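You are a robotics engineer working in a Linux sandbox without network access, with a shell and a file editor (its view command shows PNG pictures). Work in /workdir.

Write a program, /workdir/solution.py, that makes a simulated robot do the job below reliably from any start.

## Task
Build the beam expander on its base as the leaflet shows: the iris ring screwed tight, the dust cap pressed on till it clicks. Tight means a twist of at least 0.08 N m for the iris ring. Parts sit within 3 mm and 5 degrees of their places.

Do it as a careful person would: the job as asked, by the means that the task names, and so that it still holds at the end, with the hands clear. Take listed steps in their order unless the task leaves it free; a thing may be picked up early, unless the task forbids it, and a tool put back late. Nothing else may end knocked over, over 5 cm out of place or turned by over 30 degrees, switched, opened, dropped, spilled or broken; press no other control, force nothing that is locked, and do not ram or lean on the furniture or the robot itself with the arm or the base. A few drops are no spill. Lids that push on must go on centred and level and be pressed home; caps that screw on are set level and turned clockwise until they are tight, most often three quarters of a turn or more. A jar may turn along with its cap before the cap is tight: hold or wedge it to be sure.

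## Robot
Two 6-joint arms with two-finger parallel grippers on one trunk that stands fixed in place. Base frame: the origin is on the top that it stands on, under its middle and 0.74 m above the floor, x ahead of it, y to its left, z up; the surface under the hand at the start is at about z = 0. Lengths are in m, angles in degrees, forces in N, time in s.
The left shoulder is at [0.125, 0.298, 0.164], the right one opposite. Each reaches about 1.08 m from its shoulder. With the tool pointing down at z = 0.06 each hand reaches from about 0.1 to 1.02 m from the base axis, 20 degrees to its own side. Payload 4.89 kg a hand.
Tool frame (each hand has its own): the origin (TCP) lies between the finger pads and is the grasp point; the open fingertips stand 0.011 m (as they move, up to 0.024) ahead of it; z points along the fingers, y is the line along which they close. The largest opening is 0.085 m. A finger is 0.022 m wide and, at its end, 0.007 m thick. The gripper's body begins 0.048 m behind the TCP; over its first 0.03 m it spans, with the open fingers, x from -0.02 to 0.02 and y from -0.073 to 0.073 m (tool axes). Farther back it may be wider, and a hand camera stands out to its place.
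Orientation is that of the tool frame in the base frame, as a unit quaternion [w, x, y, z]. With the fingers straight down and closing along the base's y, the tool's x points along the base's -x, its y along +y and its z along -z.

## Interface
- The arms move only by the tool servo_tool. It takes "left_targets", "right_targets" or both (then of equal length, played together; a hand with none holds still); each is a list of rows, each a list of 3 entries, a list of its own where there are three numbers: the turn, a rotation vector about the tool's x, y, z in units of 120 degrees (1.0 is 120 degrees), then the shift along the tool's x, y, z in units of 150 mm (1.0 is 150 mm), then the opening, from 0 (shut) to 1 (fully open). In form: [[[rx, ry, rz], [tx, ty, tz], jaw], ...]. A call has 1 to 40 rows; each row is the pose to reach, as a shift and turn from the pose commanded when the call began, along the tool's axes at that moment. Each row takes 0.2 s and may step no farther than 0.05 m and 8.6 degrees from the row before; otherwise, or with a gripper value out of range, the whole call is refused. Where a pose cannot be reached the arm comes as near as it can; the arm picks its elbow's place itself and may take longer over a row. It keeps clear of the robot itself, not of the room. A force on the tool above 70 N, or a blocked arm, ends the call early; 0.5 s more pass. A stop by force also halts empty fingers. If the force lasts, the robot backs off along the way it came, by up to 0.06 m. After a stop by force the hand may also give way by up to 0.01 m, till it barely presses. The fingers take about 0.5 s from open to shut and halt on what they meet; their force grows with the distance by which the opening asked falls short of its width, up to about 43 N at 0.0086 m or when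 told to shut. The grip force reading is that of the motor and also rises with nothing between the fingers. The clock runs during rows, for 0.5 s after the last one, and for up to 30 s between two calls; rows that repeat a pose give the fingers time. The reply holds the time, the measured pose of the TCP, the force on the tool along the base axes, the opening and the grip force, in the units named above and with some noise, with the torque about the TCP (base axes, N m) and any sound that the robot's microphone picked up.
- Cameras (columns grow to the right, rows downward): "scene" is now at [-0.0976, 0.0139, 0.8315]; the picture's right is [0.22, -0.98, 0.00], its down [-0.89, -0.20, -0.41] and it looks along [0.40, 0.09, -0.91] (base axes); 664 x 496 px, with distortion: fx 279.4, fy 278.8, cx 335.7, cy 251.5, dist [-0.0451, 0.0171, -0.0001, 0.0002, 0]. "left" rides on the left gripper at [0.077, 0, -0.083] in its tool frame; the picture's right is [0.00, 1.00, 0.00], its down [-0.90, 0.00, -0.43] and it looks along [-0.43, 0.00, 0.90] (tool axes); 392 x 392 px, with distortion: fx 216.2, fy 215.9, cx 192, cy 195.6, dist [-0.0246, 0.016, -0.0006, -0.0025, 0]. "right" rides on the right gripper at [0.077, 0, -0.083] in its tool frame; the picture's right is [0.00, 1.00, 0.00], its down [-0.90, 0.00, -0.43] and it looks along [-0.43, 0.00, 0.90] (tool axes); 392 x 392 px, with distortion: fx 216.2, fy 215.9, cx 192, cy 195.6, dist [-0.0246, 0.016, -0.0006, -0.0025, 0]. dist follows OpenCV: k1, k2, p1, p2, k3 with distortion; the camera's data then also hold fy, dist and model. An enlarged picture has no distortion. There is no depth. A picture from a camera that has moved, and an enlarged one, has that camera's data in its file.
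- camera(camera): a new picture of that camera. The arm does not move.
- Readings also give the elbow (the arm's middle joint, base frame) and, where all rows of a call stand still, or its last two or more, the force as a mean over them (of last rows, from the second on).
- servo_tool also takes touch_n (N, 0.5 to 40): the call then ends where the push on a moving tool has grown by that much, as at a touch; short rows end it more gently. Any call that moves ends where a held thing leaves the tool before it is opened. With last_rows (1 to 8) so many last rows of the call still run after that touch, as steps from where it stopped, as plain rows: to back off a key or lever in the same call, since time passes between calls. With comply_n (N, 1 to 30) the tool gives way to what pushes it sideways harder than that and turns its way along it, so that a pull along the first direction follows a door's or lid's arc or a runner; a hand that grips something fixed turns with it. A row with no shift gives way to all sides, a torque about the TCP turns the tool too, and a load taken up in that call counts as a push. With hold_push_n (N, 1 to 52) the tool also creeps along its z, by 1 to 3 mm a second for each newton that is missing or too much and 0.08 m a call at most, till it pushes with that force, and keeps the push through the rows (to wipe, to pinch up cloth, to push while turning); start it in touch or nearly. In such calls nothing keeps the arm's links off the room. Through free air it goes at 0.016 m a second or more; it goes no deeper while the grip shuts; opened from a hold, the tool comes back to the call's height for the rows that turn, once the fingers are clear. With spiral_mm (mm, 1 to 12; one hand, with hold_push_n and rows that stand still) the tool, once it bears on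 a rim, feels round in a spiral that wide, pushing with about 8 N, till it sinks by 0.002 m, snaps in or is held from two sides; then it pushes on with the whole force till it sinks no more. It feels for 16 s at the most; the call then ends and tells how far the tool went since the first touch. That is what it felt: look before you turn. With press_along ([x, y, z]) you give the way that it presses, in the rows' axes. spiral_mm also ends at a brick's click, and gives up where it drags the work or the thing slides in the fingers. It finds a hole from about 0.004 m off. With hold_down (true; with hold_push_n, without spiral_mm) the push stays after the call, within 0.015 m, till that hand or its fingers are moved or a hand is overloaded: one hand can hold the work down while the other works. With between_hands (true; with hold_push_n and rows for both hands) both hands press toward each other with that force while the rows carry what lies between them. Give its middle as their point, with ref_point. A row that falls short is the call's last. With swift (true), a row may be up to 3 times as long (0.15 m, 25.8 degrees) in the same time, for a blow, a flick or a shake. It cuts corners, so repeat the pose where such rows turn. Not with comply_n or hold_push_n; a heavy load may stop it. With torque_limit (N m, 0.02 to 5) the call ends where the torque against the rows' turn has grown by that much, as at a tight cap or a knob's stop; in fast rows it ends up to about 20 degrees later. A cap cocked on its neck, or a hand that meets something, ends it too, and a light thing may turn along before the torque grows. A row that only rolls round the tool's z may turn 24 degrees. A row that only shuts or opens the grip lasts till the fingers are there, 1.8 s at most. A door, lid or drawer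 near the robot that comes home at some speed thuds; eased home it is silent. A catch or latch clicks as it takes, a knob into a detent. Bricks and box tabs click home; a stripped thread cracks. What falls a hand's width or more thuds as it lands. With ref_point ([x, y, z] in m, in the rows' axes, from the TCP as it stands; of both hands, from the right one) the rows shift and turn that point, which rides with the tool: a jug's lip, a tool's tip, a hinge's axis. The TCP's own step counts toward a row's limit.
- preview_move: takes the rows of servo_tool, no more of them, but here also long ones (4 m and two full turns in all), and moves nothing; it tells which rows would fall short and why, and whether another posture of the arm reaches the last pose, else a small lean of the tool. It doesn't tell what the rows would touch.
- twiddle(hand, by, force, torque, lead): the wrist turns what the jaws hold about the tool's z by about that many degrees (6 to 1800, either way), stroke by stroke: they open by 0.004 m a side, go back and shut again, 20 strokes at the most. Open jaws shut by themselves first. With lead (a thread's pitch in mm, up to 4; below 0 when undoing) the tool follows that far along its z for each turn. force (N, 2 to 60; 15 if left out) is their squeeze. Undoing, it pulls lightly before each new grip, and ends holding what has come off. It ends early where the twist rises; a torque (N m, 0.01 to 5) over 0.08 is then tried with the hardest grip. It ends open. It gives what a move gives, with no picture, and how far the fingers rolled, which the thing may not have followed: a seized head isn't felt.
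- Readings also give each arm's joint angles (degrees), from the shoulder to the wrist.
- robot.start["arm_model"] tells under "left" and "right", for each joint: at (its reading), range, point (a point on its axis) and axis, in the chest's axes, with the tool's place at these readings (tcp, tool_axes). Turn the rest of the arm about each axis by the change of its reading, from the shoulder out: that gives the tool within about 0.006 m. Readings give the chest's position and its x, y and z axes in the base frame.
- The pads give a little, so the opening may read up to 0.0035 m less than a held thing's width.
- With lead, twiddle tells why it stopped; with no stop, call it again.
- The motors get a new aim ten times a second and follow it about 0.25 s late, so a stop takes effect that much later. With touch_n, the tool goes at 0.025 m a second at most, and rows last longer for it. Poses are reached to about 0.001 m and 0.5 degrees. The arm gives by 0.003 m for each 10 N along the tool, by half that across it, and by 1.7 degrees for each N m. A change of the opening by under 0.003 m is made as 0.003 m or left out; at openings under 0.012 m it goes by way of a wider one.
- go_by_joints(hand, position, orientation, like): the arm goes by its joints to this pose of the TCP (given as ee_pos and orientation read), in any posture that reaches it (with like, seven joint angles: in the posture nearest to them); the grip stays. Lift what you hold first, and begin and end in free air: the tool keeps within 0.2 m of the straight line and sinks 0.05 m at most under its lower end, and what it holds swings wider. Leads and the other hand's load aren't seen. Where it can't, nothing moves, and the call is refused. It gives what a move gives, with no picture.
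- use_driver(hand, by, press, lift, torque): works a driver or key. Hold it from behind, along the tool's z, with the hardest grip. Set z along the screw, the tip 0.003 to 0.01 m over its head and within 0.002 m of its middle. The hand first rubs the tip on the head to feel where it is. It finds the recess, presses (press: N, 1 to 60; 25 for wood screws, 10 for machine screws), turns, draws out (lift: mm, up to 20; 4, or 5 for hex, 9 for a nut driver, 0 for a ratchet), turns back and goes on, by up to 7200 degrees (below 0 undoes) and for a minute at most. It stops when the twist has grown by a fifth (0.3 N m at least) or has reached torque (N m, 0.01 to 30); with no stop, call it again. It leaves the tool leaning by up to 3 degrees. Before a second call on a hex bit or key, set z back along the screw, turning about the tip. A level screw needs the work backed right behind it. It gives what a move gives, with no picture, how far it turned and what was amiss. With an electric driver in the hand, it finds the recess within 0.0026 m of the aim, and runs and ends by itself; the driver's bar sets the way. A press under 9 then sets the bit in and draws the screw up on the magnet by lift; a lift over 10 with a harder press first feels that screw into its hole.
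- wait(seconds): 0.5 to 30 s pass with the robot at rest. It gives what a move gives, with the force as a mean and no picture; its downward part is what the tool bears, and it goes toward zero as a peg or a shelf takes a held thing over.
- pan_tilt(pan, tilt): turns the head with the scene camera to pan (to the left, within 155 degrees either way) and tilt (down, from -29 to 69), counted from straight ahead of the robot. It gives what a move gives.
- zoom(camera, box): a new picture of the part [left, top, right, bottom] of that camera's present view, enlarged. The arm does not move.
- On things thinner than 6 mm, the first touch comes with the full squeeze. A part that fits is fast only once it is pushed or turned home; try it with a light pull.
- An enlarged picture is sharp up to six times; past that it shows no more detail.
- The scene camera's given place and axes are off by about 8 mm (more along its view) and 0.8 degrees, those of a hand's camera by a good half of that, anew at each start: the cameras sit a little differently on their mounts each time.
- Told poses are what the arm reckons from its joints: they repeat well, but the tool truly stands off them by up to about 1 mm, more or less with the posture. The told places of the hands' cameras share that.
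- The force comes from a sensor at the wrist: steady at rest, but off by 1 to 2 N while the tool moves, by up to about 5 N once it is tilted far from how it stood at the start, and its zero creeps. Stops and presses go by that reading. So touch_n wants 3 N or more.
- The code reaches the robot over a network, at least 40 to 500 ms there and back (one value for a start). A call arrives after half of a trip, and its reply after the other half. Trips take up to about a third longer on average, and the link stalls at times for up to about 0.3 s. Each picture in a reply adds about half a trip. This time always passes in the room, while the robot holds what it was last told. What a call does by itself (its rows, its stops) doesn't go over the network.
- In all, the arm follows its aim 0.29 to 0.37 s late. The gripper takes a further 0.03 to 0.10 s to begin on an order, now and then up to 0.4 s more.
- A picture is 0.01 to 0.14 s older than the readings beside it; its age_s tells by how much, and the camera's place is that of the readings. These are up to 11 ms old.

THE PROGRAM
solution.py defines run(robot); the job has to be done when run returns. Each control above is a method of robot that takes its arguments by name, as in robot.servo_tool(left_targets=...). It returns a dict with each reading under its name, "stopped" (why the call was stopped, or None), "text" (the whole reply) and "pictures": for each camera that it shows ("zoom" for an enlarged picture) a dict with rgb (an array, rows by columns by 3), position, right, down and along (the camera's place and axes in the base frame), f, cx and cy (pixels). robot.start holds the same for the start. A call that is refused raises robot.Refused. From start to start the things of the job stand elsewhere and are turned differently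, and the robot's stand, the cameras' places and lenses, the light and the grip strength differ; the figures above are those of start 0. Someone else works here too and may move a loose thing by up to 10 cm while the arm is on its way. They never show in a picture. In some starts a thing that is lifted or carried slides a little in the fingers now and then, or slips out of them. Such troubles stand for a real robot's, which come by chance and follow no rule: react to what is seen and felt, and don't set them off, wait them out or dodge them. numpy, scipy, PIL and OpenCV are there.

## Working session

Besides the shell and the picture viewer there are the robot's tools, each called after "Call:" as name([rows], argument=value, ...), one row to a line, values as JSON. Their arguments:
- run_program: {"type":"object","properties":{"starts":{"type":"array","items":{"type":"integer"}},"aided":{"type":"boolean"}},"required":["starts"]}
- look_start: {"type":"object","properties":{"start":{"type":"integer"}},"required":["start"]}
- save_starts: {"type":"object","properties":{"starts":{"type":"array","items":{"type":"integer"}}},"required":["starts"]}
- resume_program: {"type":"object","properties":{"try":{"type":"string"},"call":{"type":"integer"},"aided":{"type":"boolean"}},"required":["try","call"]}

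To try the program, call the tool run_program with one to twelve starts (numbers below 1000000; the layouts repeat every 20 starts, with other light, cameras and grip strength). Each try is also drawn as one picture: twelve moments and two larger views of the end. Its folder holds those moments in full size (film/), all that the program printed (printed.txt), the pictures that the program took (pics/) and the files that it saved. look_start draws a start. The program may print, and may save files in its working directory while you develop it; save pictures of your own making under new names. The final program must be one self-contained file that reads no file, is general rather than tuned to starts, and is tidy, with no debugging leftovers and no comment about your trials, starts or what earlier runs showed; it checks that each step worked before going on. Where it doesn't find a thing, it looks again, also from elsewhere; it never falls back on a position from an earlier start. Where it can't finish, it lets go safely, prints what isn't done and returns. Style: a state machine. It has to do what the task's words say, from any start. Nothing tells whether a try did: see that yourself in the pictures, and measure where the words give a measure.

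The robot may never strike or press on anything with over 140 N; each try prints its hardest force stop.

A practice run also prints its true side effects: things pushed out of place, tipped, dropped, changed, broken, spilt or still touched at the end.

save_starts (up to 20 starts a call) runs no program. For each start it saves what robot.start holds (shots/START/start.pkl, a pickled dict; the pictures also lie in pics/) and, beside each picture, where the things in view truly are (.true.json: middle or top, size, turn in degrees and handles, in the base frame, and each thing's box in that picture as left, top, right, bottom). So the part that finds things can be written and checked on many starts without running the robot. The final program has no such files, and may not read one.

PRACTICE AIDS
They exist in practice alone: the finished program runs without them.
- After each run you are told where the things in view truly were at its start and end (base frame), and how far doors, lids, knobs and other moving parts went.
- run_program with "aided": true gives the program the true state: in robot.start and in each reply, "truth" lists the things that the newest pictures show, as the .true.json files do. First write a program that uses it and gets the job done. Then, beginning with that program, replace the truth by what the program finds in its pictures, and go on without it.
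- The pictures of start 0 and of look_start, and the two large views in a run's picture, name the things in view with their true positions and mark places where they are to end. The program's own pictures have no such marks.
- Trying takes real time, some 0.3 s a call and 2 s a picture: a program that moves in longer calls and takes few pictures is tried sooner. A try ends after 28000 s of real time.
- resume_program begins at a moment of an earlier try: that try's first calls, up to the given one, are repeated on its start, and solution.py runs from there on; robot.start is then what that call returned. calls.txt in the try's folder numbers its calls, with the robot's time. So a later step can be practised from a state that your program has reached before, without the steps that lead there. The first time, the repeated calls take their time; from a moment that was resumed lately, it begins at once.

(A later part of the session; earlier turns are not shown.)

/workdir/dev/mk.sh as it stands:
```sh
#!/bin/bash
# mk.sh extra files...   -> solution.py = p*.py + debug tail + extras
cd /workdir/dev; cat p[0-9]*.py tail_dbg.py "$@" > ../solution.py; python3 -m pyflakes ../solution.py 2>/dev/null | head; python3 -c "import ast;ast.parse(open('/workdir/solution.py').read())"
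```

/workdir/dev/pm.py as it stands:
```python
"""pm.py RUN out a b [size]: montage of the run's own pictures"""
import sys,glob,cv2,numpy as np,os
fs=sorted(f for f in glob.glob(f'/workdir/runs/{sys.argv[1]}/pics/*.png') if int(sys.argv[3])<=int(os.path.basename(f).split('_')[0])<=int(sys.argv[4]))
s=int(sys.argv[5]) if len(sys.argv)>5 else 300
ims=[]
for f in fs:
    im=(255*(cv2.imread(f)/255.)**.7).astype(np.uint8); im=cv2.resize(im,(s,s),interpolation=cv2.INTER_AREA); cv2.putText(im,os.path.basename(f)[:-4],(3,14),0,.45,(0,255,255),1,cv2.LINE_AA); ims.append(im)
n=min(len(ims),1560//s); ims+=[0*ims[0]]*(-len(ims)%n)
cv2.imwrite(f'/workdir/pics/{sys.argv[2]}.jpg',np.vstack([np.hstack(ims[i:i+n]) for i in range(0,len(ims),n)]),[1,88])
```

```bash
cd /workdir/dev; cat p70_handling.py; cat tail_dbg.py
```

```text
# ---------------------------------------------------------------- planning how to move a part

FINGER_GAP = 10.0                               # how much wider than a part the fingers open to take it
SHIFTING_TILTS = (0, 20, -20, 35, -35, 55)
TURNING_TILTS = ((-35, 55), (55, -35))          # at the pick and at the put-down: a quarter turn


@dataclass
class Move:
    """A way to take a part, and either seat it or put it down again handier."""
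    hand: Hand
    part: Part
    grasp: np.ndarray
    viewpoint: np.ndarray
    last_tilt: float
    seating: bool
    rough: bool = False           # whether the part's pose is only guessed
    failures: int = 0


def grasps(part, tilt, last_tilt, seating):
    """The tool poses that take a part with one tilt, such that it can be let go with another."""
    kind, pitch, turn = part.kind, part.pitch(), np.sign(last_tilt - tilt)
    axis = heading(part.pose[:3, 2])
    if pitch == LYING:
        yaws = [axis + 90 + 90 * turn] if turn and kind in ONE_WAY else [axis, axis + 180]
        low = 0.8 if kind is ROD else 2 if turn else max(2, kind.shape.width / 2 - 12)
        aside, half = 0.0, kind.shape.height / 2
    else:
        yaws = yaw_of(part.pose) + np.arange(0, 360, 90 if kind.square else 15)
        low = kind.low if seating else 2
        aside, half = (3 if kind.square else -8) * np.sin(np.radians(tilt)), kind.shape.width / 2
    if turn and kind is not ROD:
        aside = turn * (half - 2 - corner_drop(last_tilt))
    tips = np.r_[part.middle()[:2], part.heights()[0] + low + corner_drop(tilt)]
    asides = (0, 22, -22, 42, -42) if kind is ROD and pitch == LYING and not seating else (aside,)
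    return [facing(tips + rot(Z, yaw) @ (aside * X), fingertip(kind.shape.width) * Z, yaw, tilt)
            for aside in asides for yaw in yaws]


def viewpoint(part, grasp):
    """A pose over a grasp from which the camera looks down on the part."""
    over = shifted(grasp, 65 * Z)
    gap = (part.middle() - (over @ CAMERA_MOUNT)[:3, 3]) * [0.6, 0.6, 0]
    return shifted(over, unit(gap) * min(np.linalg.norm(gap), 45))


def squared_up(kind, pose):
    """The same pose of a held part, counted with its y along the fingers' closing line."""
    if kind not in ONE_WAY and pose[:3, 2] @ (X - Z) < 0:
        pose = kind.reversed(pose)
    spin = heading(pose[:3, :3].T @ Y) - 90
    return pose @ upright((0, 0, 0), 90 * round(spin / 90) if kind.square else spin)


def seatings(bench, kind, seat, held):
    """For each way round: the tool's pose with the part seated, above the tower, and beside that to look."""
    caged = kind is not ROD and any(part.kind is ROD and part.heights()[1] > seat[2] for part in bench.built)
    rise = max(bench.tower().height - seat[2], kind.entry) + (22 if kind is ROD else 10)
    options = []
    for turn in range(0, 360, 90 if caged else 15):
        seated = bench.base @ upright(seat, turn) @ inverse(held)
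        aside = kind.radius + 22 if tool_tilt(seated) < 20 else -40 - kind.radius / 3
        over = shifted(seated, rise * Z)
        options.append([seated, over, shifted(over, rot(Z, tool_yaw(seated)) @ (aside * X))])
    return options


def best_seating(bench, hand, kind, seat, held):
    return bench.best(hand, seatings(bench, kind, seat, held), kind.shape.width + 8, None if kind is ROD else BASE)


def ways_onward(part):
    """Tilt at the pick, tilt at the end, whether it ends on the seat, and what speaks against it."""
    if part.pitch() == UPRIGHT:
        return [(tilt, tilt, True, tilt / 15) for tilt in part.kind.tilts]
    if part.kind is ROD:
        return [(tilt, tilt + 90, True, -0.7 * tilt) for tilt in (0, -8, -15)]
    return [(*tilts, False, 0) for tilts in TURNING_TILTS]


def ways_aside(part, cost):
    """Likewise, for moving a part to where it is handier."""
    per_degree = 0.2 if part.kind is ROD else 0.07
    return [(tilt, tilt, False, cost + abs(tilt) * per_degree) for tilt in SHIFTING_TILTS if not part.is_standing_rod()]


def best_move(bench, part, seat, ways):
    """The best move of a part in one of these ways, with its rating."""
    kind, rated = part.kind, [(-np.inf, None)]
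    for tilt, last_tilt, seating, cost in ways:
        for hand in bench.hands:
            options = [[G, viewpoint(part, G), hand.raised(G, 220)]
                       for G in grasps(part, tilt, last_tilt, seating) if hand.reaches(G)]
            rating, poses = bench.best(hand, options, kind.shape.width + FINGER_GAP, part)
            if poses and seating:
                held = squared_up(kind, inverse(poses[0]) @ part.pose)
                rating = min(rating, best_seating(bench, hand, kind, seat, held)[0] + 4)
            if np.isfinite(rating):
                rated.append((rating - cost - 3 * hand.parked, Move(hand, part, *poses[:2], last_tilt, seating)))
    return max(rated, key=lambda entry: entry[0])


def plan_move(bench, kind, seat, put_downs):
    """The best way to get a loose part of this kind nearer to its seat, or else to make room round it; or None."""
    parts, detour = [part for part in bench.loose if part.kind is kind], 8 * (1 + put_downs)
    rated = [best_move(bench, part, seat, ways_onward(part) + ways_aside(part, detour)) for part in parts]
    if not any(move for _, move in rated):
        for part, other in product(parts, bench.loose):
            distance = np.linalg.norm(other.middle() - part.middle())
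            if distance < 90:
                rated.append(best_move(bench, other, seat, ways_aside(other, distance)))
    return max(rated, key=lambda entry: entry[0])[1]


def crossings(patch):
    """A patch's least width, and where the fingers can shut across that: the point, their yaw and its cost."""
    middle, found = patch.mean(0), []
    for yaw in range(0, 360, 10):
        along, across, _ = ((patch - middle) @ rot(Z, yaw)).T
        for share in (0, -0.18, 0.18, -0.35, 0.35):
            aside = share * np.ptp(along)
            ends = across[abs(along - aside) < 14] if (abs(along - aside) < 14).any() else across
            at = middle + rot(Z, yaw) @ (aside, (ends.min() + ends.max()) / 2, 0)
            found.append((np.ptp(across), at, yaw, 12 * abs(share)))
    width = min(entry[0] for entry in found)
    return width, [entry[1:] for entry in found if entry[0] < 1.12 * width + 6]


def plan_rescue(bench, kind, patch):
    """A way to take a part that shows only as a patch, as low as there is room, and the opening for it."""
    (width, places), posts, moves = crossings(patch), bench.posts(), [(-np.inf, None, None)]
    low, pitch = (0.8, LYING) if kind is ROD else (1.5, UPRIGHT)
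    for floor, gap, tilt, hand in product((0, 12, 26), (22, 10), SHIFTING_TILTS, bench.hands):
        cost = floor / 2 + (22 - gap) / 4 + abs(tilt) / (4 if kind is ROD else 10) + 3 * hand.parked
        opening = min(width + gap, FULL_OPENING)
        for at, yaw, off_middle in places:
            if 16 - cost - off_middle > moves[-1][0]:
                grasp = facing((*at[:2], floor + low + corner_drop(tilt)), fingertip(width) * Z, yaw, tilt)
                rating, poses = bench.best(hand, [[grasp, shifted(grasp, 60 * Z), hand.raised(grasp, 220)]], opening)
                if rating - cost - off_middle > moves[-1][0] and bench.room(hand, [grasp], width, posts) > 1:
                    part = Part(kind, kind.resting(patch.mean(0), yaw, pitch, floor))
                    moves.append((rating - cost - off_middle, Move(hand, part, *poses[:2], tilt, False, True), opening))
    if len(moves) == 1:
        raise Trouble(f"there is no way to take the fallen {kind.name}")
    return moves[-1][1:]


def settled(part, at, floor=0.0):
    """The pose that a part, held about level, takes when put down over a point."""
    axis = part.pose[:3, 2]
    level = unit(axis * ([1, 1, 0] if part.pitch() == LYING else [0, 0, 1]))
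    flat = Part(part.kind, turned(part.pose, turn_onto(axis, level), part.middle()))
    return shifted(flat.pose, np.r_[at - flat.middle()[:2], floor - flat.heights()[0]])


def putting_down(bench, hand, load, tilt, seat):
    """The tool's pose for putting a load on a roomy spot, from which it can go on to its seat, if that is given."""
    posts = bench.posts()
    spots = np.mgrid[180:460:15, -300:301:15].reshape(2, -1).T
    berths = posts[:, 2] + np.minimum(posts[:, 3], 150) / 3
    room = (np.linalg.norm(spots[:, None] - posts[:, :2], axis=2) - berths).min(1)
    reach = np.min([np.linalg.norm(spots - other.foot[:2], axis=1) for other in bench.hands], 0)
    worth = np.minimum(room, 80) - np.linalg.norm(spots - hand.pose[:2, 3], axis=1) / 30 - np.maximum(350 - reach, 0)
    options = []
    for _ in range(8):
        at = spots[worth.argmax()]
        worth[np.linalg.norm(spots - at, axis=1) < 40] = -np.inf
        for yaw in range(0, 360, 20):
            down = settled(Part(load.kind, pointing_down((0, 0, 0), yaw, tilt) @ load.pose), at) @ inverse(load.pose)
            options.append([down, shifted(down, 45 * Z)])
    best = (-np.inf, None)
    for rating, (down, _) in bench.rated(hand, options, load.kind.shape.width + FINGER_GAP, load=load, enough=45):
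        if min(rating / 4, 8) <= best[0]:
            break
        part = Part(load.kind, down @ load.pose)
        onward = 8 if seat is None else max(best_move(bench, part, seat, ways_onward(part))[0], -50)
        best = max(best, (min(rating / 4, onward), down), key=lambda entry: entry[0])
    if best[1] is None:
        raise Trouble(f"there is no place to put the {load.kind.name} down")
    return best[1]


# ---------------------------------------------------------------- measuring with a hand's camera

def look_at(hand, part, margin):
    """A view of a part, or of the head of a standing rod, and the shape that is to be seen in it."""
    shape = part.kind.shape
    if part.is_standing_rod():
        return hand.look(apply(part.pose, 118 * Z), 8 + margin), ROD_HEAD
    return hand.look(part.middle(), np.hypot(part.kind.radius, shape.height / 2) + margin), shape


def find_close_up(hand, part):
    """Fit a part near where it is thought to be.  One that has fallen may lie the other way round."""
    (view, shape), kind = look_at(hand, part, 16), part.kind
    turns = (-4, 0, 4) if kind.square or part.pitch() == LYING else (0,)
    fits = [locate(view, shape, [turned(pose, rot(Z, turn), part.middle()) for turn in turns], 14,
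                   (5, 5, 0.5, 0, 0, 3), hand.screens(), pivot=kind.shape.height / 2)
            for pose in [part.pose, kind.reversed(part.pose)][:1 + (kind in ONE_WAY)]]
    return fits[-1] if fits[-1].score > fits[0].score + 0.08 else fits[0]


def measure_load(hand):
    """Find how the part sits in the fingers: the grip turns it a little, and it may have slid down."""
    kind, screens = hand.load.kind, hand.screens()
    standing_rod = Part(kind, hand.pose @ hand.load.pose).is_standing_rod()
    held = squared_up(kind, hand.load.pose)
    view, shape = look_at(hand, Part(kind, shifted(hand.pose @ held, -5 * Z)), 12 if standing_rod else 10)
    prior = view.tool @ held
    slides = np.arange(-7.5, 30, 1.5) if standing_rod else np.arange(-3, 12, 1.5)
    guesses = [shifted(prior, -slide * Z) for slide in slides]
    grip = np.clip(apply(inverse(held), 10 * Z)[2], 0, kind.shape.height)
    spread = (0.2, 1, 10, 0, 0, 0) if standing_rod else (0.5, 1, 5, 2, 4, 2)
    fit = locate(view, shape, guesses, 1.0, spread, screens, pivot=grip, prior=prior, yaw=tool_yaw(view.tool))
    if fit.score < GOOD_FIT:
        raise Unseen(f"the {kind.name} is not seen in the fingers")
    hand.load.pose = inverse(view.tool) @ fit.pose


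def hangs_low(hand):
    """Whether a rod has slid down till only its last few millimetres are between the pads."""
    part = Part(hand.load.kind, hand.pose @ hand.load.pose)
    return part.is_standing_rod() and part.heights()[1] < hand.lowest_tip(hand.pose) + 15


def measure_foot(hand):
    """Turn a held rod's pose about its head, so that it ends at the first rim that shows along its shaft.

    The hand rises between the pictures: the rim keeps its place in them, and what lies behind it does not.
    """
    swings, profiles = np.arange(-11, 11, 0.1), []
    for rise in (0, 14, 14):
        if rise:
            hand.go(shifted(hand.aim, rise * Z), step=10)
        view = hand.look((hand.pose @ hand.load.pose)[:3, 3], 16)
        pose = view.tool @ hand.load.pose
        near = unit((view.camera[:3, 3] - pose[:3, 3]) * [1, 1, 0])
        rim = np.array([rot(Z, turn) @ near for turn in range(-60, 61, 10)])
        feet = pose[:3, 3] + np.outer(swings, near)
        rings = [view.project(feet[:, None] + radius * rim + 0.9 * Z) for radius in (2.7, 3.3)]
        inner, outer = (view.sample(LIFTED_SHADOWS[view.rgb], ring).mean(1) for ring in rings)
        profiles.append(ndimage.gaussian_filter1d(np.linalg.norm(outer - inner, axis=1), 1))
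    steps = np.median(profiles, 0)
    peaks = find_peaks(steps, prominence=max(6, steps.max() / 5))[0]
    if len(peaks):
        head = apply(pose, ROD.shape.height * Z)
        hand.load.pose = inverse(view.tool) @ turned(pose, turn_onto(pose[:3, 2], head - feet[peaks[0]]), head)


def measure_tower(bench, hand, height, *more):
    """Find the base again from the edges of what stands on it, round about this height."""
    view, tower, screens = hand.look(apply(bench.base, height * Z), 36), bench.tower(*more), hand.screens(True)
    fit = refine([view], tower, bench.base, (3, 3, 0.3, 0, 0, 2), screens, height)
    if fit.score < CLEAR_FIT:
        guesses = [bench.base @ upright((0, 0, 0), turn) for turn in (-4, 0, 4)]
        fit = locate(view, tower, guesses, 12, (3, 3, 0.3, 0, 0, 2), screens, pivot=height)
    if fit.score < GOOD_FIT:
        raise Unseen("the base is not where it was")
    bench.base = fit.pose
    return view


def tower_views(bench, part):
    """Tool poses from which the camera looks aslant at a part of the tower, between the open fingers."""
    top = apply(bench.base, part.pose[:3, 3] + part.kind.shape.height * Z)
    spot = (-10, 0, max(bench.tower().height - top[2], 0) + 55)
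    return [facing(top, spot, yaw_of(bench.base) + turn) for turn in range(0, 360, 30)]


def search_views(point):
    """Tool poses from which the camera sees the table round a point, clear of the fingers."""
    spot = apply(CAMERA_MOUNT, (0, -90, 320))
    return [facing(point, spot, yaw, tilt) for tilt in (40, 20) for yaw in range(0, 360, 30)]


def seen_seated(bench, hand, part, proud=0.0):
    """How well the picture shows a part at its place on the tower, or up to proud above that.

    The gold cell, which falls the last bit, also counts if it has caught askew: its pose then tells how.
    """
    kind, top = part.kind, part.kind.shape.height * Z
    if kind is ROD:
        view = look_at(hand, Part(ROD, bench.base @ part.pose), 10)[0]
    else:
        view = measure_tower(bench, hand, part.heights()[1] - 5, part)
    seat, screens = bench.base @ part.pose, [*hand.screens(), (bench.tower(), bench.base)]
    level = max((refine([view], kind.shape, shifted(seat, z * Z), (0.4, 0.4, 0.5, 0, 0, 1), screens)
                 for z in {0.0, proud}), key=lambda fit: fit.score)
    free = refine([view], kind.shape, level.pose, (1, 1, 3, 4, 4, 2), screens)
    fit = free if free.score > level.score + 0.05 else level
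    off = apply(fit.pose, top) - apply(seat, top)
    off[2] -= np.clip(off[2], 0, proud)
    if level.score > SEATED_FIT and lean_of(fit.pose) < 4 and np.linalg.norm(off) < 1.8:
        return level.score
    if kind is GOLD and fit.score > CLEAR_FIT and lean_of(fit.pose) > 2:
        part.pose = inverse(bench.base) @ fit.pose
        return fit.score
    return 0.0


# ======== development only
import pickle as _pk, time as _tm, os as _os, io as _io, traceback as _tb
np.set_printoptions(suppress=True, precision=2, linewidth=200)
cv2.setNumThreads(1); _LASTV = []
LOG = []; CALLS = [0]; FITS = []; TRACE = []
_NAMES = {id(v): n for n, v in list(globals().items()) if isinstance(v, (Kind, Shape))}
for _n, _v in list(globals().items()):
    if isinstance(_v, Kind): _NAMES[id(_v.shape)] = _n + ".shape"
def _overlay(view, shape, T, screens, text):
    im = (255 * (np.clip(view.rgb, 0, 255) / 255.) ** 0.65).astype(np.uint8).copy()
    k = 392 / im.shape[0]
    im = cv2.resize(im, None, fx=k, fy=k, interpolation=cv2.INTER_AREA) if k != 1 else im
    for l in _LASTV: l._slopes.clear()
    _LASTV[:] = [view]
    e = visible_edges(view, shape, T, screens) if shape is not None else None
    if e is not None and len(e.points):
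        off, w, n = e.find(T, 1.5)
        for u, o, ww in zip(e.pixels(T) * k, off, w):
            cv2.circle(im, (int(u[0] * 8), int(u[1] * 8)), 6, (0, 255, 0) if abs(o) < 1.3 and ww > .1 else (255, 0, 0), -1, cv2.LINE_AA, 3)
    cv2.putText(im, text, (3, 14), 0, .45, (255, 255, 0), 1, cv2.LINE_AA)
    out = np.zeros((392, 392, 3), np.uint8); w = min(im.shape[1], 392); out[:, :w] = im[:392, :w]
    return out
_refine = refine
def refine(views, shape, T, spread, screens=(), pivot=None, prior=None, yaw=0.0):
    fit = _refine(views, shape, T, spread, screens, pivot, prior, yaw)
    v = views[-1]
    if not isinstance(v, Plan):
        key = _NAMES.get(id(shape), "tower").replace(".shape", "")
        old = v.__dict__.setdefault("fits", {}).get(key)
        if old is None or fit.score > old[0].score: v.fits[key] = (fit, shape, screens)
    return fit
def flush():
    over = []
    for i, l in enumerate(LOG):
        v = l.pop("view")
        l["fits"] = {k: (f.score, f.pose) for k, (f, _, _) in getattr(v, "fits", {}).items()}
        if l["state"] == "calibrate": continue
        for k, (f, shape, screens) in (getattr(v, "fits", None) or {"-": (Fit(None), None, ())}).items():
            over.append((v, shape, f.pose, screens, f"v{i} c{l['call']} {l['state']} {k} {f.score:.2f}"))
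    for k in range(0, min(len(over), 300), 20):
        ims = [_overlay(*o) for o in over[k:k + 20]]; ims = ims + [0 * ims[0]] * (-len(ims) % 5)
        cv2.imwrite(f"over{k // 20}.jpg", np.vstack([np.hstack(ims[i:i + 5]) for i in range(0, len(ims), 5)])[..., ::-1], [1, 88])
    _pk.dump(LOG, open("log.pkl", "wb"))
def trace(*a):
    TRACE.append(f"[{CALLS[0]} t{Spy.t:.0f}] " + " ".join(str(x) for x in a))
    open("trace.txt", "a").write(TRACE[-1] + "\n")
class Spy:
    t = 0; state = ""
    def __init__(s, robot):
        s._r = robot; s.start = robot.start; s.Refused = robot.Refused; s.truth = robot.start.get("truth"); Spy.t = robot.start.get("t", 0); s.last = robot.start
    def __getattr__(s, name):
        f = getattr(s._r, name)
        def call(**kw):
            r = f(**kw); CALLS[0] += 1
            if r.get("truth") is not None: s.truth = r["truth"]
            if "t" in r: Spy.t = r["t"]
            if "left_ee_pos" in r: s.last = r
            extra = [l for l in r.get("text", "").split("\n") if l and not l.startswith(("t:", "left_", "right_", "chest", "head pan", "Pictures", "picture", "stops so far", "hardest press")) and "joints allow" not in l]
            extra = [l for l in extra if "changed by as much as was asked" not in l]
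            if name not in ("zoom", "camera") and extra: trace("   ", name, "|", " / ".join(extra)[:260])
            return r
        return call
_look = Hand.look
def look(self, point, radius):
    for l in LOG[-3:]: l['view']._slopes.clear()
    v = _look(self, point, radius)
    LOG.append(dict(call=CALLS[0], state=Spy.state, view=v, side=self.side, rgb=v.rgb, f=v.f, centre=v.centre, camera=v.camera.copy(), tool=v.tool, opening=self.opening, truth=self.robot.truth))
    return v
Hand.look = look
_feel = Hand.feel
def feel(self, *legs, force=5.0):
    r = _feel(self, *legs, force=force)
    trace("    feel", r, "to goal", (self.pose[:3, 3] - legs[-1][0][:3, 3]), "F", self.force)
    return r
Hand.feel = feel
def say(hand, tag):
    trace(f"{tag}: p", hand.pose[:3, 3], "F", hand.force, "M", hand.moment, f"w {hand.opening:.1f}", (hand.stopped or "")[:70])
    print(TRACE[-1])
def tru(robot, name, near):
    c = [t for t in robot.truth or [] if t["name"] == name]
    if not c: return None
    t = min(c, key=lambda t: np.linalg.norm(1000 * np.array(t["centre"]) - near))
    return t["centre"], t["yaw"], t["tilt"], t["foot_top_z"]
_measure_load = measure_load
def measure_load(hand):
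    a = hand.pose @ squared_up(hand.load.kind, hand.load.pose)
    _measure_load(hand)
    b = hand.pose @ hand.load.pose; R = rot(Z, tool_yaw(hand.pose))
    trace("    load moved", (b[:3, 3] - a[:3, 3]) @ R, rotvec(b[:3, :3] @ a[:3, :3].T) @ R, "mid in tool", hand.load.middle())
_measure_foot = measure_foot
def measure_foot(hand):
    a = hand.load.pose; _measure_foot(hand); trace("    foot moved", hand.load.pose[:3, 3] - a[:3, 3])
_is_seated = seen_seated
def seen_seated(bench, hand, part, proud=0.0):
    r = _is_seated(bench, hand, part, proud); f = LOG[-1]["view"].__dict__.get("fits", {})
    trace("    seated", round(r, 2), {k: round(v[0].score, 2) for k, v in f.items()}); return r
_measure_tower = measure_tower
def measure_tower(bench, hand, height, *more):
    a = bench.base; v = _measure_tower(bench, hand, height, *more)
    trace("    tower moved", bench.base[:3, 3] - a[:3, 3], round(wrap(yaw_of(bench.base) - yaw_of(a)), 2))
    return v
class _P(_pk.Pickler):
    def persistent_id(s, o):
        return "robot" if isinstance(o, Spy) else _NAMES.get(id(o))
def dump(builder, state):
    name = f"state{CALLS[0]}.pkl"
    st = builder.robot.start
    d = {k: v for k, v in vars(builder).items()}
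    flat = lambda o: {k: v for k, v in vars(o).items()}
    class P(_P):
        def reducer_override(s, o):
            if isinstance(o, type) and o.__name__ in ("Bench", "Hand", "Part", "Move"): return eval, ("__CLASSES__['%s']" % o.__name__,)
            return NotImplemented
    P(open(name, "wb"), 4).dump(dict(d=d, state=state, call=CALLS[0], pics={s: st["pictures"][s] for s in ("left", "right")}, arm_model=st["arm_model"]))
def restore(robot, path):
    import builtins; builtins.__CLASSES__ = globals()
    class U(_pk.Unpickler):
        def persistent_load(s, n): return robot if n == "robot" else eval(n, globals())
    s = U(open(path, "rb")).load()
    robot.start = dict(robot.start, pictures=s["pics"], arm_model=s["arm_model"])
    b = Builder.__new__(Builder); vars(b).update(dict(attempts=0, rescues=[], put_downs=0, searched=False), **s["d"]); CALLS[0] = s["call"]
    if b.move: vars(b.move).setdefault("failures", 0)
    for k in ("doubted", "strays"): vars(b.bench).setdefault(k, [])
    for h in b.bench.hands: h.ready = h._high_pose(h.inward * 35)
    return b, State[s["state"].upper()]
def instrument():
    for st in State:
        name = st.name.lower()
        if hasattr(Builder, name):
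            def wrapped(self, _f=getattr(Builder, name), _n=name):
                Spy.state = _n; k = len(self.bench.built); t0 = _tm.process_time()
                trace(_n.upper(), k, STEPS[k][0].name if k < len(STEPS) else "", self.hand.side)
                if _n != "calibrate": dump(self, _n)
                try:
                    r = _f(self)
                except Exception as e:
                    trace("  TROUBLE", repr(e)[:300], "at", self.hand.pose[:3, 3]); raise
                if _n == "plan" and r is State.PICK:
                    m = self.move; trace("    move", m.hand.side, m.part.middle(), "pitch", m.part.pitch(), "yaw", round(tool_yaw(m.grasp)), "tilt", round(tool_tilt(m.grasp)), m.last_tilt, "seat" if m.seating else "RELAY", f"cpu {_tm.process_time() - t0:.1f}")
                if _n in ("survey", "search"):
                    trace("    loose", [(p.kind.name.split()[0], *p.middle().round().astype(int).tolist(), p.pitch()) for p in self.bench.loose], "base", self.bench.base[:3, 3], "missing", [k.name for k in self.bench.missing()], "strays", [(k.name.split()[0], *p.mean(0)[:2].round().astype(int).tolist(), len(p)) for k, p in self.bench.strays])
                if _n == "rescue" and r is State.PUT_DOWN:
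                    m = self.move; trace("    rescued", m.hand.side, m.grasp[:3, 3], "yaw", round(tool_yaw(m.grasp)), "tilt", round(tool_tilt(m.grasp)), "w", m.hand.opening)
                return r
            setattr(Builder, name, wrapped)
RESUME = None
def run(robot):
    robot = Spy(robot); instrument()
    try:
        if RESUME:
            b, state = restore(robot, RESUME); b.run(prepare(b, state))
        else:
            Builder(robot).run()
    except Exception:
        _tb.print_exc(); print(_tb.format_exc()[-900:])
    finally:
        flush(); import resource; print("calls", CALLS[0], "looks", len(LOG), "MB", resource.getrusage(0).ru_maxrss // 1024, "cpu", int(_tm.process_time()))
def prepare(b, state): return state
STOP_AT = [99]
_plan = Builder.plan
Builder.plan = lambda self: State.DONE if len(self.bench.built) >= STOP_AT[0] else _plan(self)
```

```bash
cd /workdir/dev; cat ../runs/050_start77/printed.txt; sed -n 165,205p ../runs/050_start77/calls.txt | cut -c1-220; python3 pm.py 050_start77 out 201 238; ls ../pics | head
```

```text
the cage rod met nothing where its seat should be
165 362.8 s servo_tool
166 363.1 s zoom
167 364.9 s servo_tool
168 367.4 s servo_tool
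169 367.7 s zoom
170 369.2 s servo_tool
171 370.7 s servo_tool
172 372.8 s servo_tool
173 381.4 s servo_tool
174 381.7 s zoom
175 382.2 s zoom
176 382.7 s zoom
177 384.6 s servo_tool
178 384.9 s zoom
179 386.5 s servo_tool
180 386.9 s zoom
181 388.4 s servo_tool
182 390.9 s servo_tool
183 399.8 s servo_tool
184 403.1 s servo_tool
185 404.8 s servo_tool
186 407.9 s servo_tool
187 411.0 s servo_tool
188 411.3 s zoom
189 411.7 s zoom
190 412.3 s zoom
191 414.0 s servo_tool
192 414.2 s zoom
193 415.9 s servo_tool
194 416.1 s zoom
195 417.6 s servo_tool
196 420.1 s servo_tool
197 429.0 s servo_tool
198 432.4 s servo_tool
199 433.9 s servo_tool
200 438.1 s servo_tool
201 439.6 s servo_tool
202 439.9 s zoom
203 446.3 s servo_tool
204 446.6 s zoom
205 448.3 s servo_tool
a.jpg
a.png
a1.jpg
a2.jpg
a63.jpg
a66.jpg
b.png
b79.jpg
faces.jpg
foot.png
```

View /workdir/pics/out.jpg

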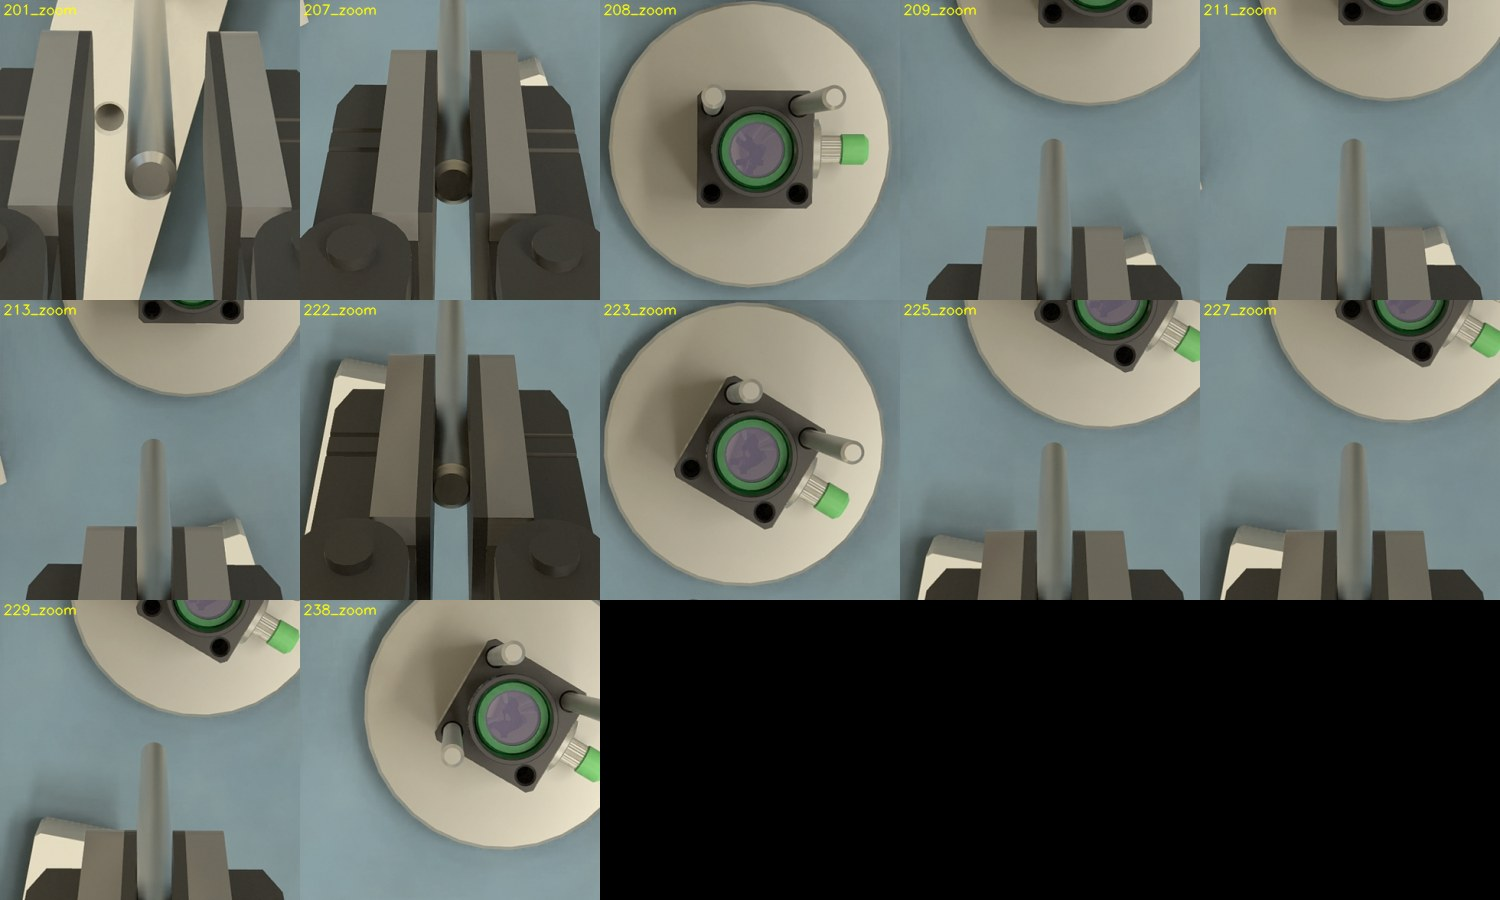

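```bash
cd /workdir/dev; awk 'length>120' p[0-9]*.py; ./mk.sh; tail -5 ../solution.py
```

```text
        flush(); import resource; print("calls", CALLS[0], "looks", len(LOG), "MB", resource.getrusage(0).ru_maxrss // 1024, "cpu", int(_tm.process_time()))
def prepare(b, state): return state
STOP_AT = [99]
_plan = Builder.plan
Builder.plan = lambda self: State.DONE if len(self.bench.built) >= STOP_AT[0] else _plan(self)
```

Call:
run_program(starts=[81,82,83,84])

```text
start 81: the program ran to its end; ended at 980 s after 436 calls; force stops 0; side effects: none; picture: runs/054_start81/film.png
truly, at the start (base frame, m): fibre port base middle [0.183, 0.04, 0.027], turned 24.0 degrees; cage rod middle [0.356, 0.291, 0.067], turned -99.0 degrees; cage rod middle [0.351, 0.257, 0.067], turned -99.0 degrees; cage rod middle [0.345, 0.224, 0.067], turned -99.0 degrees; cage rod middle [0.34, 0.19, 0.067], turned -99.0 degrees; green lens cell middle [0.12, -0.107, 0.007], turned -17.0 degrees; short lens tube middle [0.384, 0.102, 0.008], turned -152.0 degrees; red cage plate middle [0.244, 0.218, 0.006], turned 65.0 degrees; gold waveplate cell middle [0.144, -0.245, 0.007], turned 112.0 degrees; long lens tube middle [0.241, -0.396, 0.015], turned 12.0 degrees; blue cage plate middle [0.332, -0.002, 0.006], turned 162.0 degrees; purple lens cell middle [0.313, -0.168, 0.007], turned -54.0 degrees; short lens tube middle [0.338, -0.081, 0.008], turned 101.0 degrees; silver end plate middle [0.17, 0.236, 0.01], turned 78.0 degrees; iris ring middle [0.44, -0.123, 0.011], turned 101.0 degrees; dust cap middle [0.19, -0.134, 0.007], turned -92.0 degrees
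truly, at the end (base frame, m): fibre port base middle [0.183, 0.04, 0.027], turned 24.0 degrees; cage rod middle [0.176, 0.02, 0.089], turned 139.0 degrees; cage rod middle [0.203, 0.033, 0.089], turned -98.0 degrees; cage rod middle [0.163, 0.048, 0.089], turned 15.0 degrees; short lens tube middle [0.183, 0.041, 0.132], turned -171.0 degrees; red cage plate middle [0.183, 0.041, 0.075], turned 26.0 degrees; blue cage plate middle [0.183, 0.04, 0.118], turned 116.0 degrees; silver end plate middle [0.183, 0.04, 0.149], turned 25.0 degrees; iris ring middle [0.183, 0.04, 0.163], turned 157.0 degrees; dust cap middle [0.183, 0.04, 0.173], turned -81.0 degrees
the green lens cell slipped out of the fingers
the blue cage plate slipped out of the fingers
calls 436 looks 113 MB 334 cpu 85

start 82: the program ran to its end; ended at 982 s after 443 calls; force stops 0; side effects: none; picture: runs/054_start82/film.png
truly, at the start (base frame, m): fibre port base middle [0.416, -0.145, 0.027], turned 81.0 degrees; cage rod middle [0.386, 0.218, 0.067], turned -65.0 degrees; cage rod middle [0.4, 0.188, 0.067], turned -65.0 degrees; cage rod middle [0.414, 0.157, 0.067], turned -65.0 degrees; cage rod middle [0.428, 0.126, 0.067], turned -65.0 degrees; green lens cell middle [0.36, 0.008, 0.007], turned 97.0 degrees; short lens tube middle [0.256, -0.176, 0.008], turned -11.0 degrees; red cage plate middle [0.228, -0.074, 0.006], turned -95.0 degrees; gold waveplate cell middle [0.288, 0.102, 0.007], turned 81.0 degrees; long lens tube middle [0.367, -0.287, 0.015], turned 83.0 degrees; blue cage plate middle [0.289, -0.403, 0.006], turned 145.0 degrees; purple lens cell middle [0.205, 0.015, 0.007], turned 155.0 degrees; short lens tube middle [0.146, -0.015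, 0.008], turned -59.0 degrees; silver end plate middle [0.265, 0.211, 0.01], turned 42.0 degrees; iris ring middle [0.264, -0.278, 0.011], turned -22.0 degrees; dust cap middle [0.292, -0.045, 0.007], turned 166.0 degrees
truly, at the end (base frame, m): fibre port base middle [0.416, -0.145, 0.027], turned 81.0 degrees; cage rod middle [0.433, -0.133, 0.089], turned -110.0 degrees; cage rod middle [0.399, -0.158, 0.089], turned -112.0 degrees; cage rod middle [0.403, -0.128, 0.089], turned -53.0 degrees; red cage plate middle [0.416, -0.145, 0.075], turned 80.0 degrees; long lens tube middle [0.416, -0.145, 0.096], turned 118.0 degrees; blue cage plate middle [0.416, -0.145, 0.118], turned 80.0 degrees; silver end plate middle [0.416, -0.146, 0.149], turned 80.0 degrees; iris ring middle [0.416, -0.146, 0.163], turned -17.0 degrees; dust cap middle [0.416, -0.146, 0.173], turned 172.0 degrees
the green lens cell is not where it was
the green lens cell is nowhere to be seen
calls 443 looks 129 MB 311 cpu 82

start 83: the program ran to its end; ended at 924 s after 420 calls; force stops 0; side effects: none; picture: runs/054_start83/film.png
truly, at the start (base frame, m): fibre port base middle [0.277, -0.005, 0.027], turned 106.0 degrees; cage rod middle [0.373, 0.2, 0.067], turned -102.0 degrees; cage rod middle [0.365, 0.167, 0.067], turned -102.0 degrees; cage rod middle [0.358, 0.133, 0.067], turned -102.0 degrees; cage rod middle [0.351, 0.1, 0.067], turned -102.0 degrees; green lens cell middle [0.169, 0.078, 0.007], turned 119.0 degrees; short lens tube middle [0.248, 0.233, 0.008], turned -56.0 degrees; red cage plate middle [0.204, 0.139, 0.006], turned -7.0 degrees; gold waveplate cell middle [0.161, -0.072, 0.007], turned -58.0 degrees; long lens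 tube middle [0.402, -0.082, 0.015], turned -102.0 degrees; blue cage plate middle [0.27, -0.318, 0.006], turned -37.0 degrees; purple lens cell middle [0.189, -0.242, 0.007], turned -55.0 degrees; short lens tube middle [0.139, -0.122, 0.008], turned 84.0 degrees; silver end plate middle [0.393, 0.001, 0.01], turned -148.0 degrees; iris ring middle [0.347, -0.162, 0.011], turned 109.0 degrees; dust cap middle [0.292, -0.166, 0.007], turned -177.0 degrees
truly, at the end (base frame, m): fibre port base middle [0.278, -0.006, 0.027], turned 106.0 degrees; cage rod middle [0.259, 0.004, 0.089], turned -117.0 degrees; cage rod middle [0.268, -0.024, 0.089], turned -55.0 degrees; cage rod middle [0.296, -0.016, 0.089], turned -140.0 degrees; cage rod middle [0.288, 0.013, 0.089], turned -97.0 degrees; red cage plate middle [0.277, -0.006, 0.075], turned 17.0 degrees; long lens tube middle [0.278, -0.005, 0.096], turned -96.0 degrees; blue cage plate middle [0.278, -0.006, 0.118], turned 18.0 degrees; silver end plate middle [0.278, -0.006, 0.149], turned 107.0 degrees; iris ring middle [0.278, -0.006, 0.163], turned 95.0 degrees; dust cap middle [0.278, -0.006, 0.173], turned -160.0 degrees
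the blue cage plate slipped out of the fingers
calls 420 looks 113 MB 333 cpu 80

start 84: the program ran to its end; ended at 1048 s after 453 calls; force stops 0; side effects: none; picture: runs/054_start84/film.png
truly, at the start (base frame, m): fibre port base middle [0.294, -0.025, 0.027], turned -80.0 degrees; cage rod middle [0.278, 0.218, 0.067], turned -97.0 degrees; cage rod middle [0.273, 0.185, 0.067], turned -97.0 degrees; cage rod middle [0.269, 0.151, 0.067], turned -97.0 degrees; cage rod middle [0.265, 0.117, 0.067], turned -97.0 degrees; green lens cell middle [0.178, -0.356, 0.007], turned 44.0 degrees; short lens tube middle [0.104, 0.187, 0.008], turned -8.0 degrees; red cage plate middle [0.166, 0.062, 0.006], turned 61.0 degrees; gold waveplate cell middle [0.138, -0.209, 0.007], turned 54.0 degrees; long lens tube middle [0.222, -0.184, 0.015], turned 11.0 degrees; blue cage plate middle [0.288, -0.179, 0.006], turned 3.0 degrees; purple lens cell middle [0.338, 0.107, 0.007], turned -66.0 degrees; short lens tube middle [0.06, 0.102, 0.008], turned -24.0 degrees; silver end plate middle [0.321, 0.303, 0.01], turned -133.0 degrees; iris ring middle [0.11, -0.081, 0.011], turned 168.0 degrees; dust cap middle [0.08, -0.14, 0.007], turned 177.0 degrees
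truly, at the end (base frame, m): fibre port base middle [0.294, -0.025, 0.027], turned -80.0 degrees; cage rod middle [0.311, -0.037, 0.089], turned -123.0 degrees; cage rod middle [0.276, -0.013, 0.089], turned -148.0 degrees; cage rod middle [0.282, -0.043, 0.089], turned -85.0 degrees; red cage plate middle [0.294, -0.025, 0.075], turned 99.0 degrees; long lens tube middle [0.294, -0.025, 0.096], turned -26.0 degrees; blue cage plate middle [0.294, -0.025, 0.118], turned 11.0 degrees; purple lens cell middle [0.294, -0.025, 0.126], turned -115.0 degrees; silver end plate middle [0.294, -0.025, 0.149], turned 100.0 degrees; iris ring middle [0.294, -0.025, 0.163], turned -153.0 degrees; dust cap middle [0.294, -0.025, 0.173], turned 154.0 degrees
the right arm fell short of its goal
the silver end plate slipped out of the fingers
calls 453 looks 114 MB 341 cpu 98
```

```bash
cd /workdir/dev; for s in 81 82 83 84; do echo == $s; grep -A14 "\] SCREW" ../runs/054_start$s/trace.txt | cut -c1-260; done
```

```text
== 81
[396 t806] SCREW 13 iris ring right
[397 t874]     twiddle | fingers rolled: 1050.0 / strokes: 7
[398 t897]     twiddle | fingers rolled: 28.0 / strokes: 2 / stopped: the twist at the wrist rose to the torque asked for
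[400 t902]     servo_tool | stopped in row 8 (right hand): the torque grew by the amount asked; the commanded pose is now the measured one
[402 t905] SQUARE 13 iris ring right
[404 t912]     feel False to goal [ 0.04  0.12 -0.37] F [ 0.7 -0.2  0.1]
[407 t917] CHECK 13 iris ring right
[409 t920]     tower moved [-0.44  0.2  -0.16] 1.06
[409 t920]     seated 0.86 {'tower': 0.72, 'IRIS': 0.86}
[409 t920] PLAN 14 dust cap right
[409 t920]     move right [ 189.85 -132.2     6.5 ] pitch 0 yaw 45 tilt 0 0 seat cpu 1.1
[409 t920] PICK 14 dust cap right
[413 t929]     feel False to goal [-0.43 -0.03 -0.07] F [1.2 0.2 0.1]
[417 t934] CARRY 14 dust cap right
[419 t939]     load moved [ 0.43  0.08 -0.18] [-0.01  0.05  0.  ] mid in tool [-0.18  0.08 19.79]
== 82
[405 t820] SCREW 13 iris ring left
[406 t886]     twiddle | fingers rolled: 1040.0 / strokes: 7
[407 t908]     twiddle | fingers rolled: 39.0 / strokes: 2 / stopped: the twist at the wrist rose to the torque asked for
[409 t913]     servo_tool | stopped in row 9 (left hand): the torque grew by the amount asked; the commanded pose is now the measured one
[411 t916] SQUARE 13 iris ring left
[413 t920]     feel False to goal [ 0.17  0.14 -0.07] F [-0.1  0.   0.1]
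[416 t925] CHECK 13 iris ring left
[418 t928]     tower moved [-0.32  0.34  0.1 ] -0.85
[418 t928]     seated 0.83 {'tower': 0.69, 'IRIS': 0.83}
[418 t928] PLAN 14 dust cap left
[418 t928]     move left [291.05 -44.79   6.5 ] pitch 0 yaw -45 tilt 0 0 seat cpu 1.2
[418 t928] PICK 14 dust cap left
[422 t936]     feel False to goal [ 0.58 -0.33 -0.24] F [-0.4  0.2  0.5]
[426 t941] CARRY 14 dust cap left
[428 t946]     load moved [ 0.05  0.04 -0.02] [-0.01  0.14 -0.  ] mid in tool [ 0.71  0.04 20.64]
== 83
[381 t757] SCREW 13 iris ring left
[382 t823]     twiddle | fingers rolled: 1050.0 / strokes: 7
[383 t845]     twiddle | fingers rolled: 19.0 / strokes: 2 / stopped: the twist at the wrist rose to the torque asked for
[385 t850]     servo_tool | stopped in row 11 (left hand): the torque grew by the amount asked; the commanded pose is now the measured one
[387 t853] SQUARE 13 iris ring left
[389 t858]     feel False to goal [ 0.06 -0.29 -0.34] F [-1.4  0.7 -1.4]
[392 t863] CHECK 13 iris ring left
[394 t865]     tower moved [-0.04  0.29  0.03] 1.33
[394 t865]     seated 0.81 {'tower': 0.74, 'IRIS': 0.84}
[394 t865] PLAN 14 dust cap left
[394 t865]     move left [ 291.38 -167.44    6.5 ] pitch 0 yaw -60 tilt 0 0 seat cpu 1.4
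[394 t865] PICK 14 dust cap left
[398 t874]     feel False to goal [-0.14 -0.   -0.37] F [-1.5  1.2 -1.7]
[402 t879] CARRY 14 dust cap left
[404 t884]     load moved [-0.01  0.03 -0.19] [ 0.15  0.09 -0.  ] mid in tool [-0.43  0.01 20.35]
== 84
[413 t876] SCREW 13 iris ring right
[414 t942]     twiddle | fingers rolled: 1050.0 / strokes: 7
[415 t964]     twiddle | fingers rolled: 19.0 / strokes: 2 / stopped: the twist at the wrist rose to the torque asked for
[417 t969]     servo_tool | stopped in row 12 (right hand): the torque grew by the amount asked; the commanded pose is now the measured one
[419 t973] SQUARE 13 iris ring right
[421 t978]     feel False to goal [ 0.14 -0.22  0.05] F [-0.5 -0.3  0.3]
[424 t983] CHECK 13 iris ring right
[426 t985]     tower moved [-1.1  -0.36 -0.15] 0.95
[426 t985]     seated 0.86 {'tower': 0.77, 'IRIS': 0.86}
[426 t985] PLAN 14 dust cap right
[426 t985]     move right [  80.58 -138.48    6.5 ] pitch 0 yaw 60 tilt 0 0 seat cpu 1.4
[426 t985] PICK 14 dust cap right
[430 t995]     feel False to goal [-0.24  0.42 -0.31] F [-0.9  0.1 -0.4]
[434 t1000] CARRY 14 dust cap right
[436 t1006]     load moved [-0.06  0.04  0.31] [ 0.4   0.36 -0.  ] mid in tool [ 0.21 -0.01 19.18]
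```

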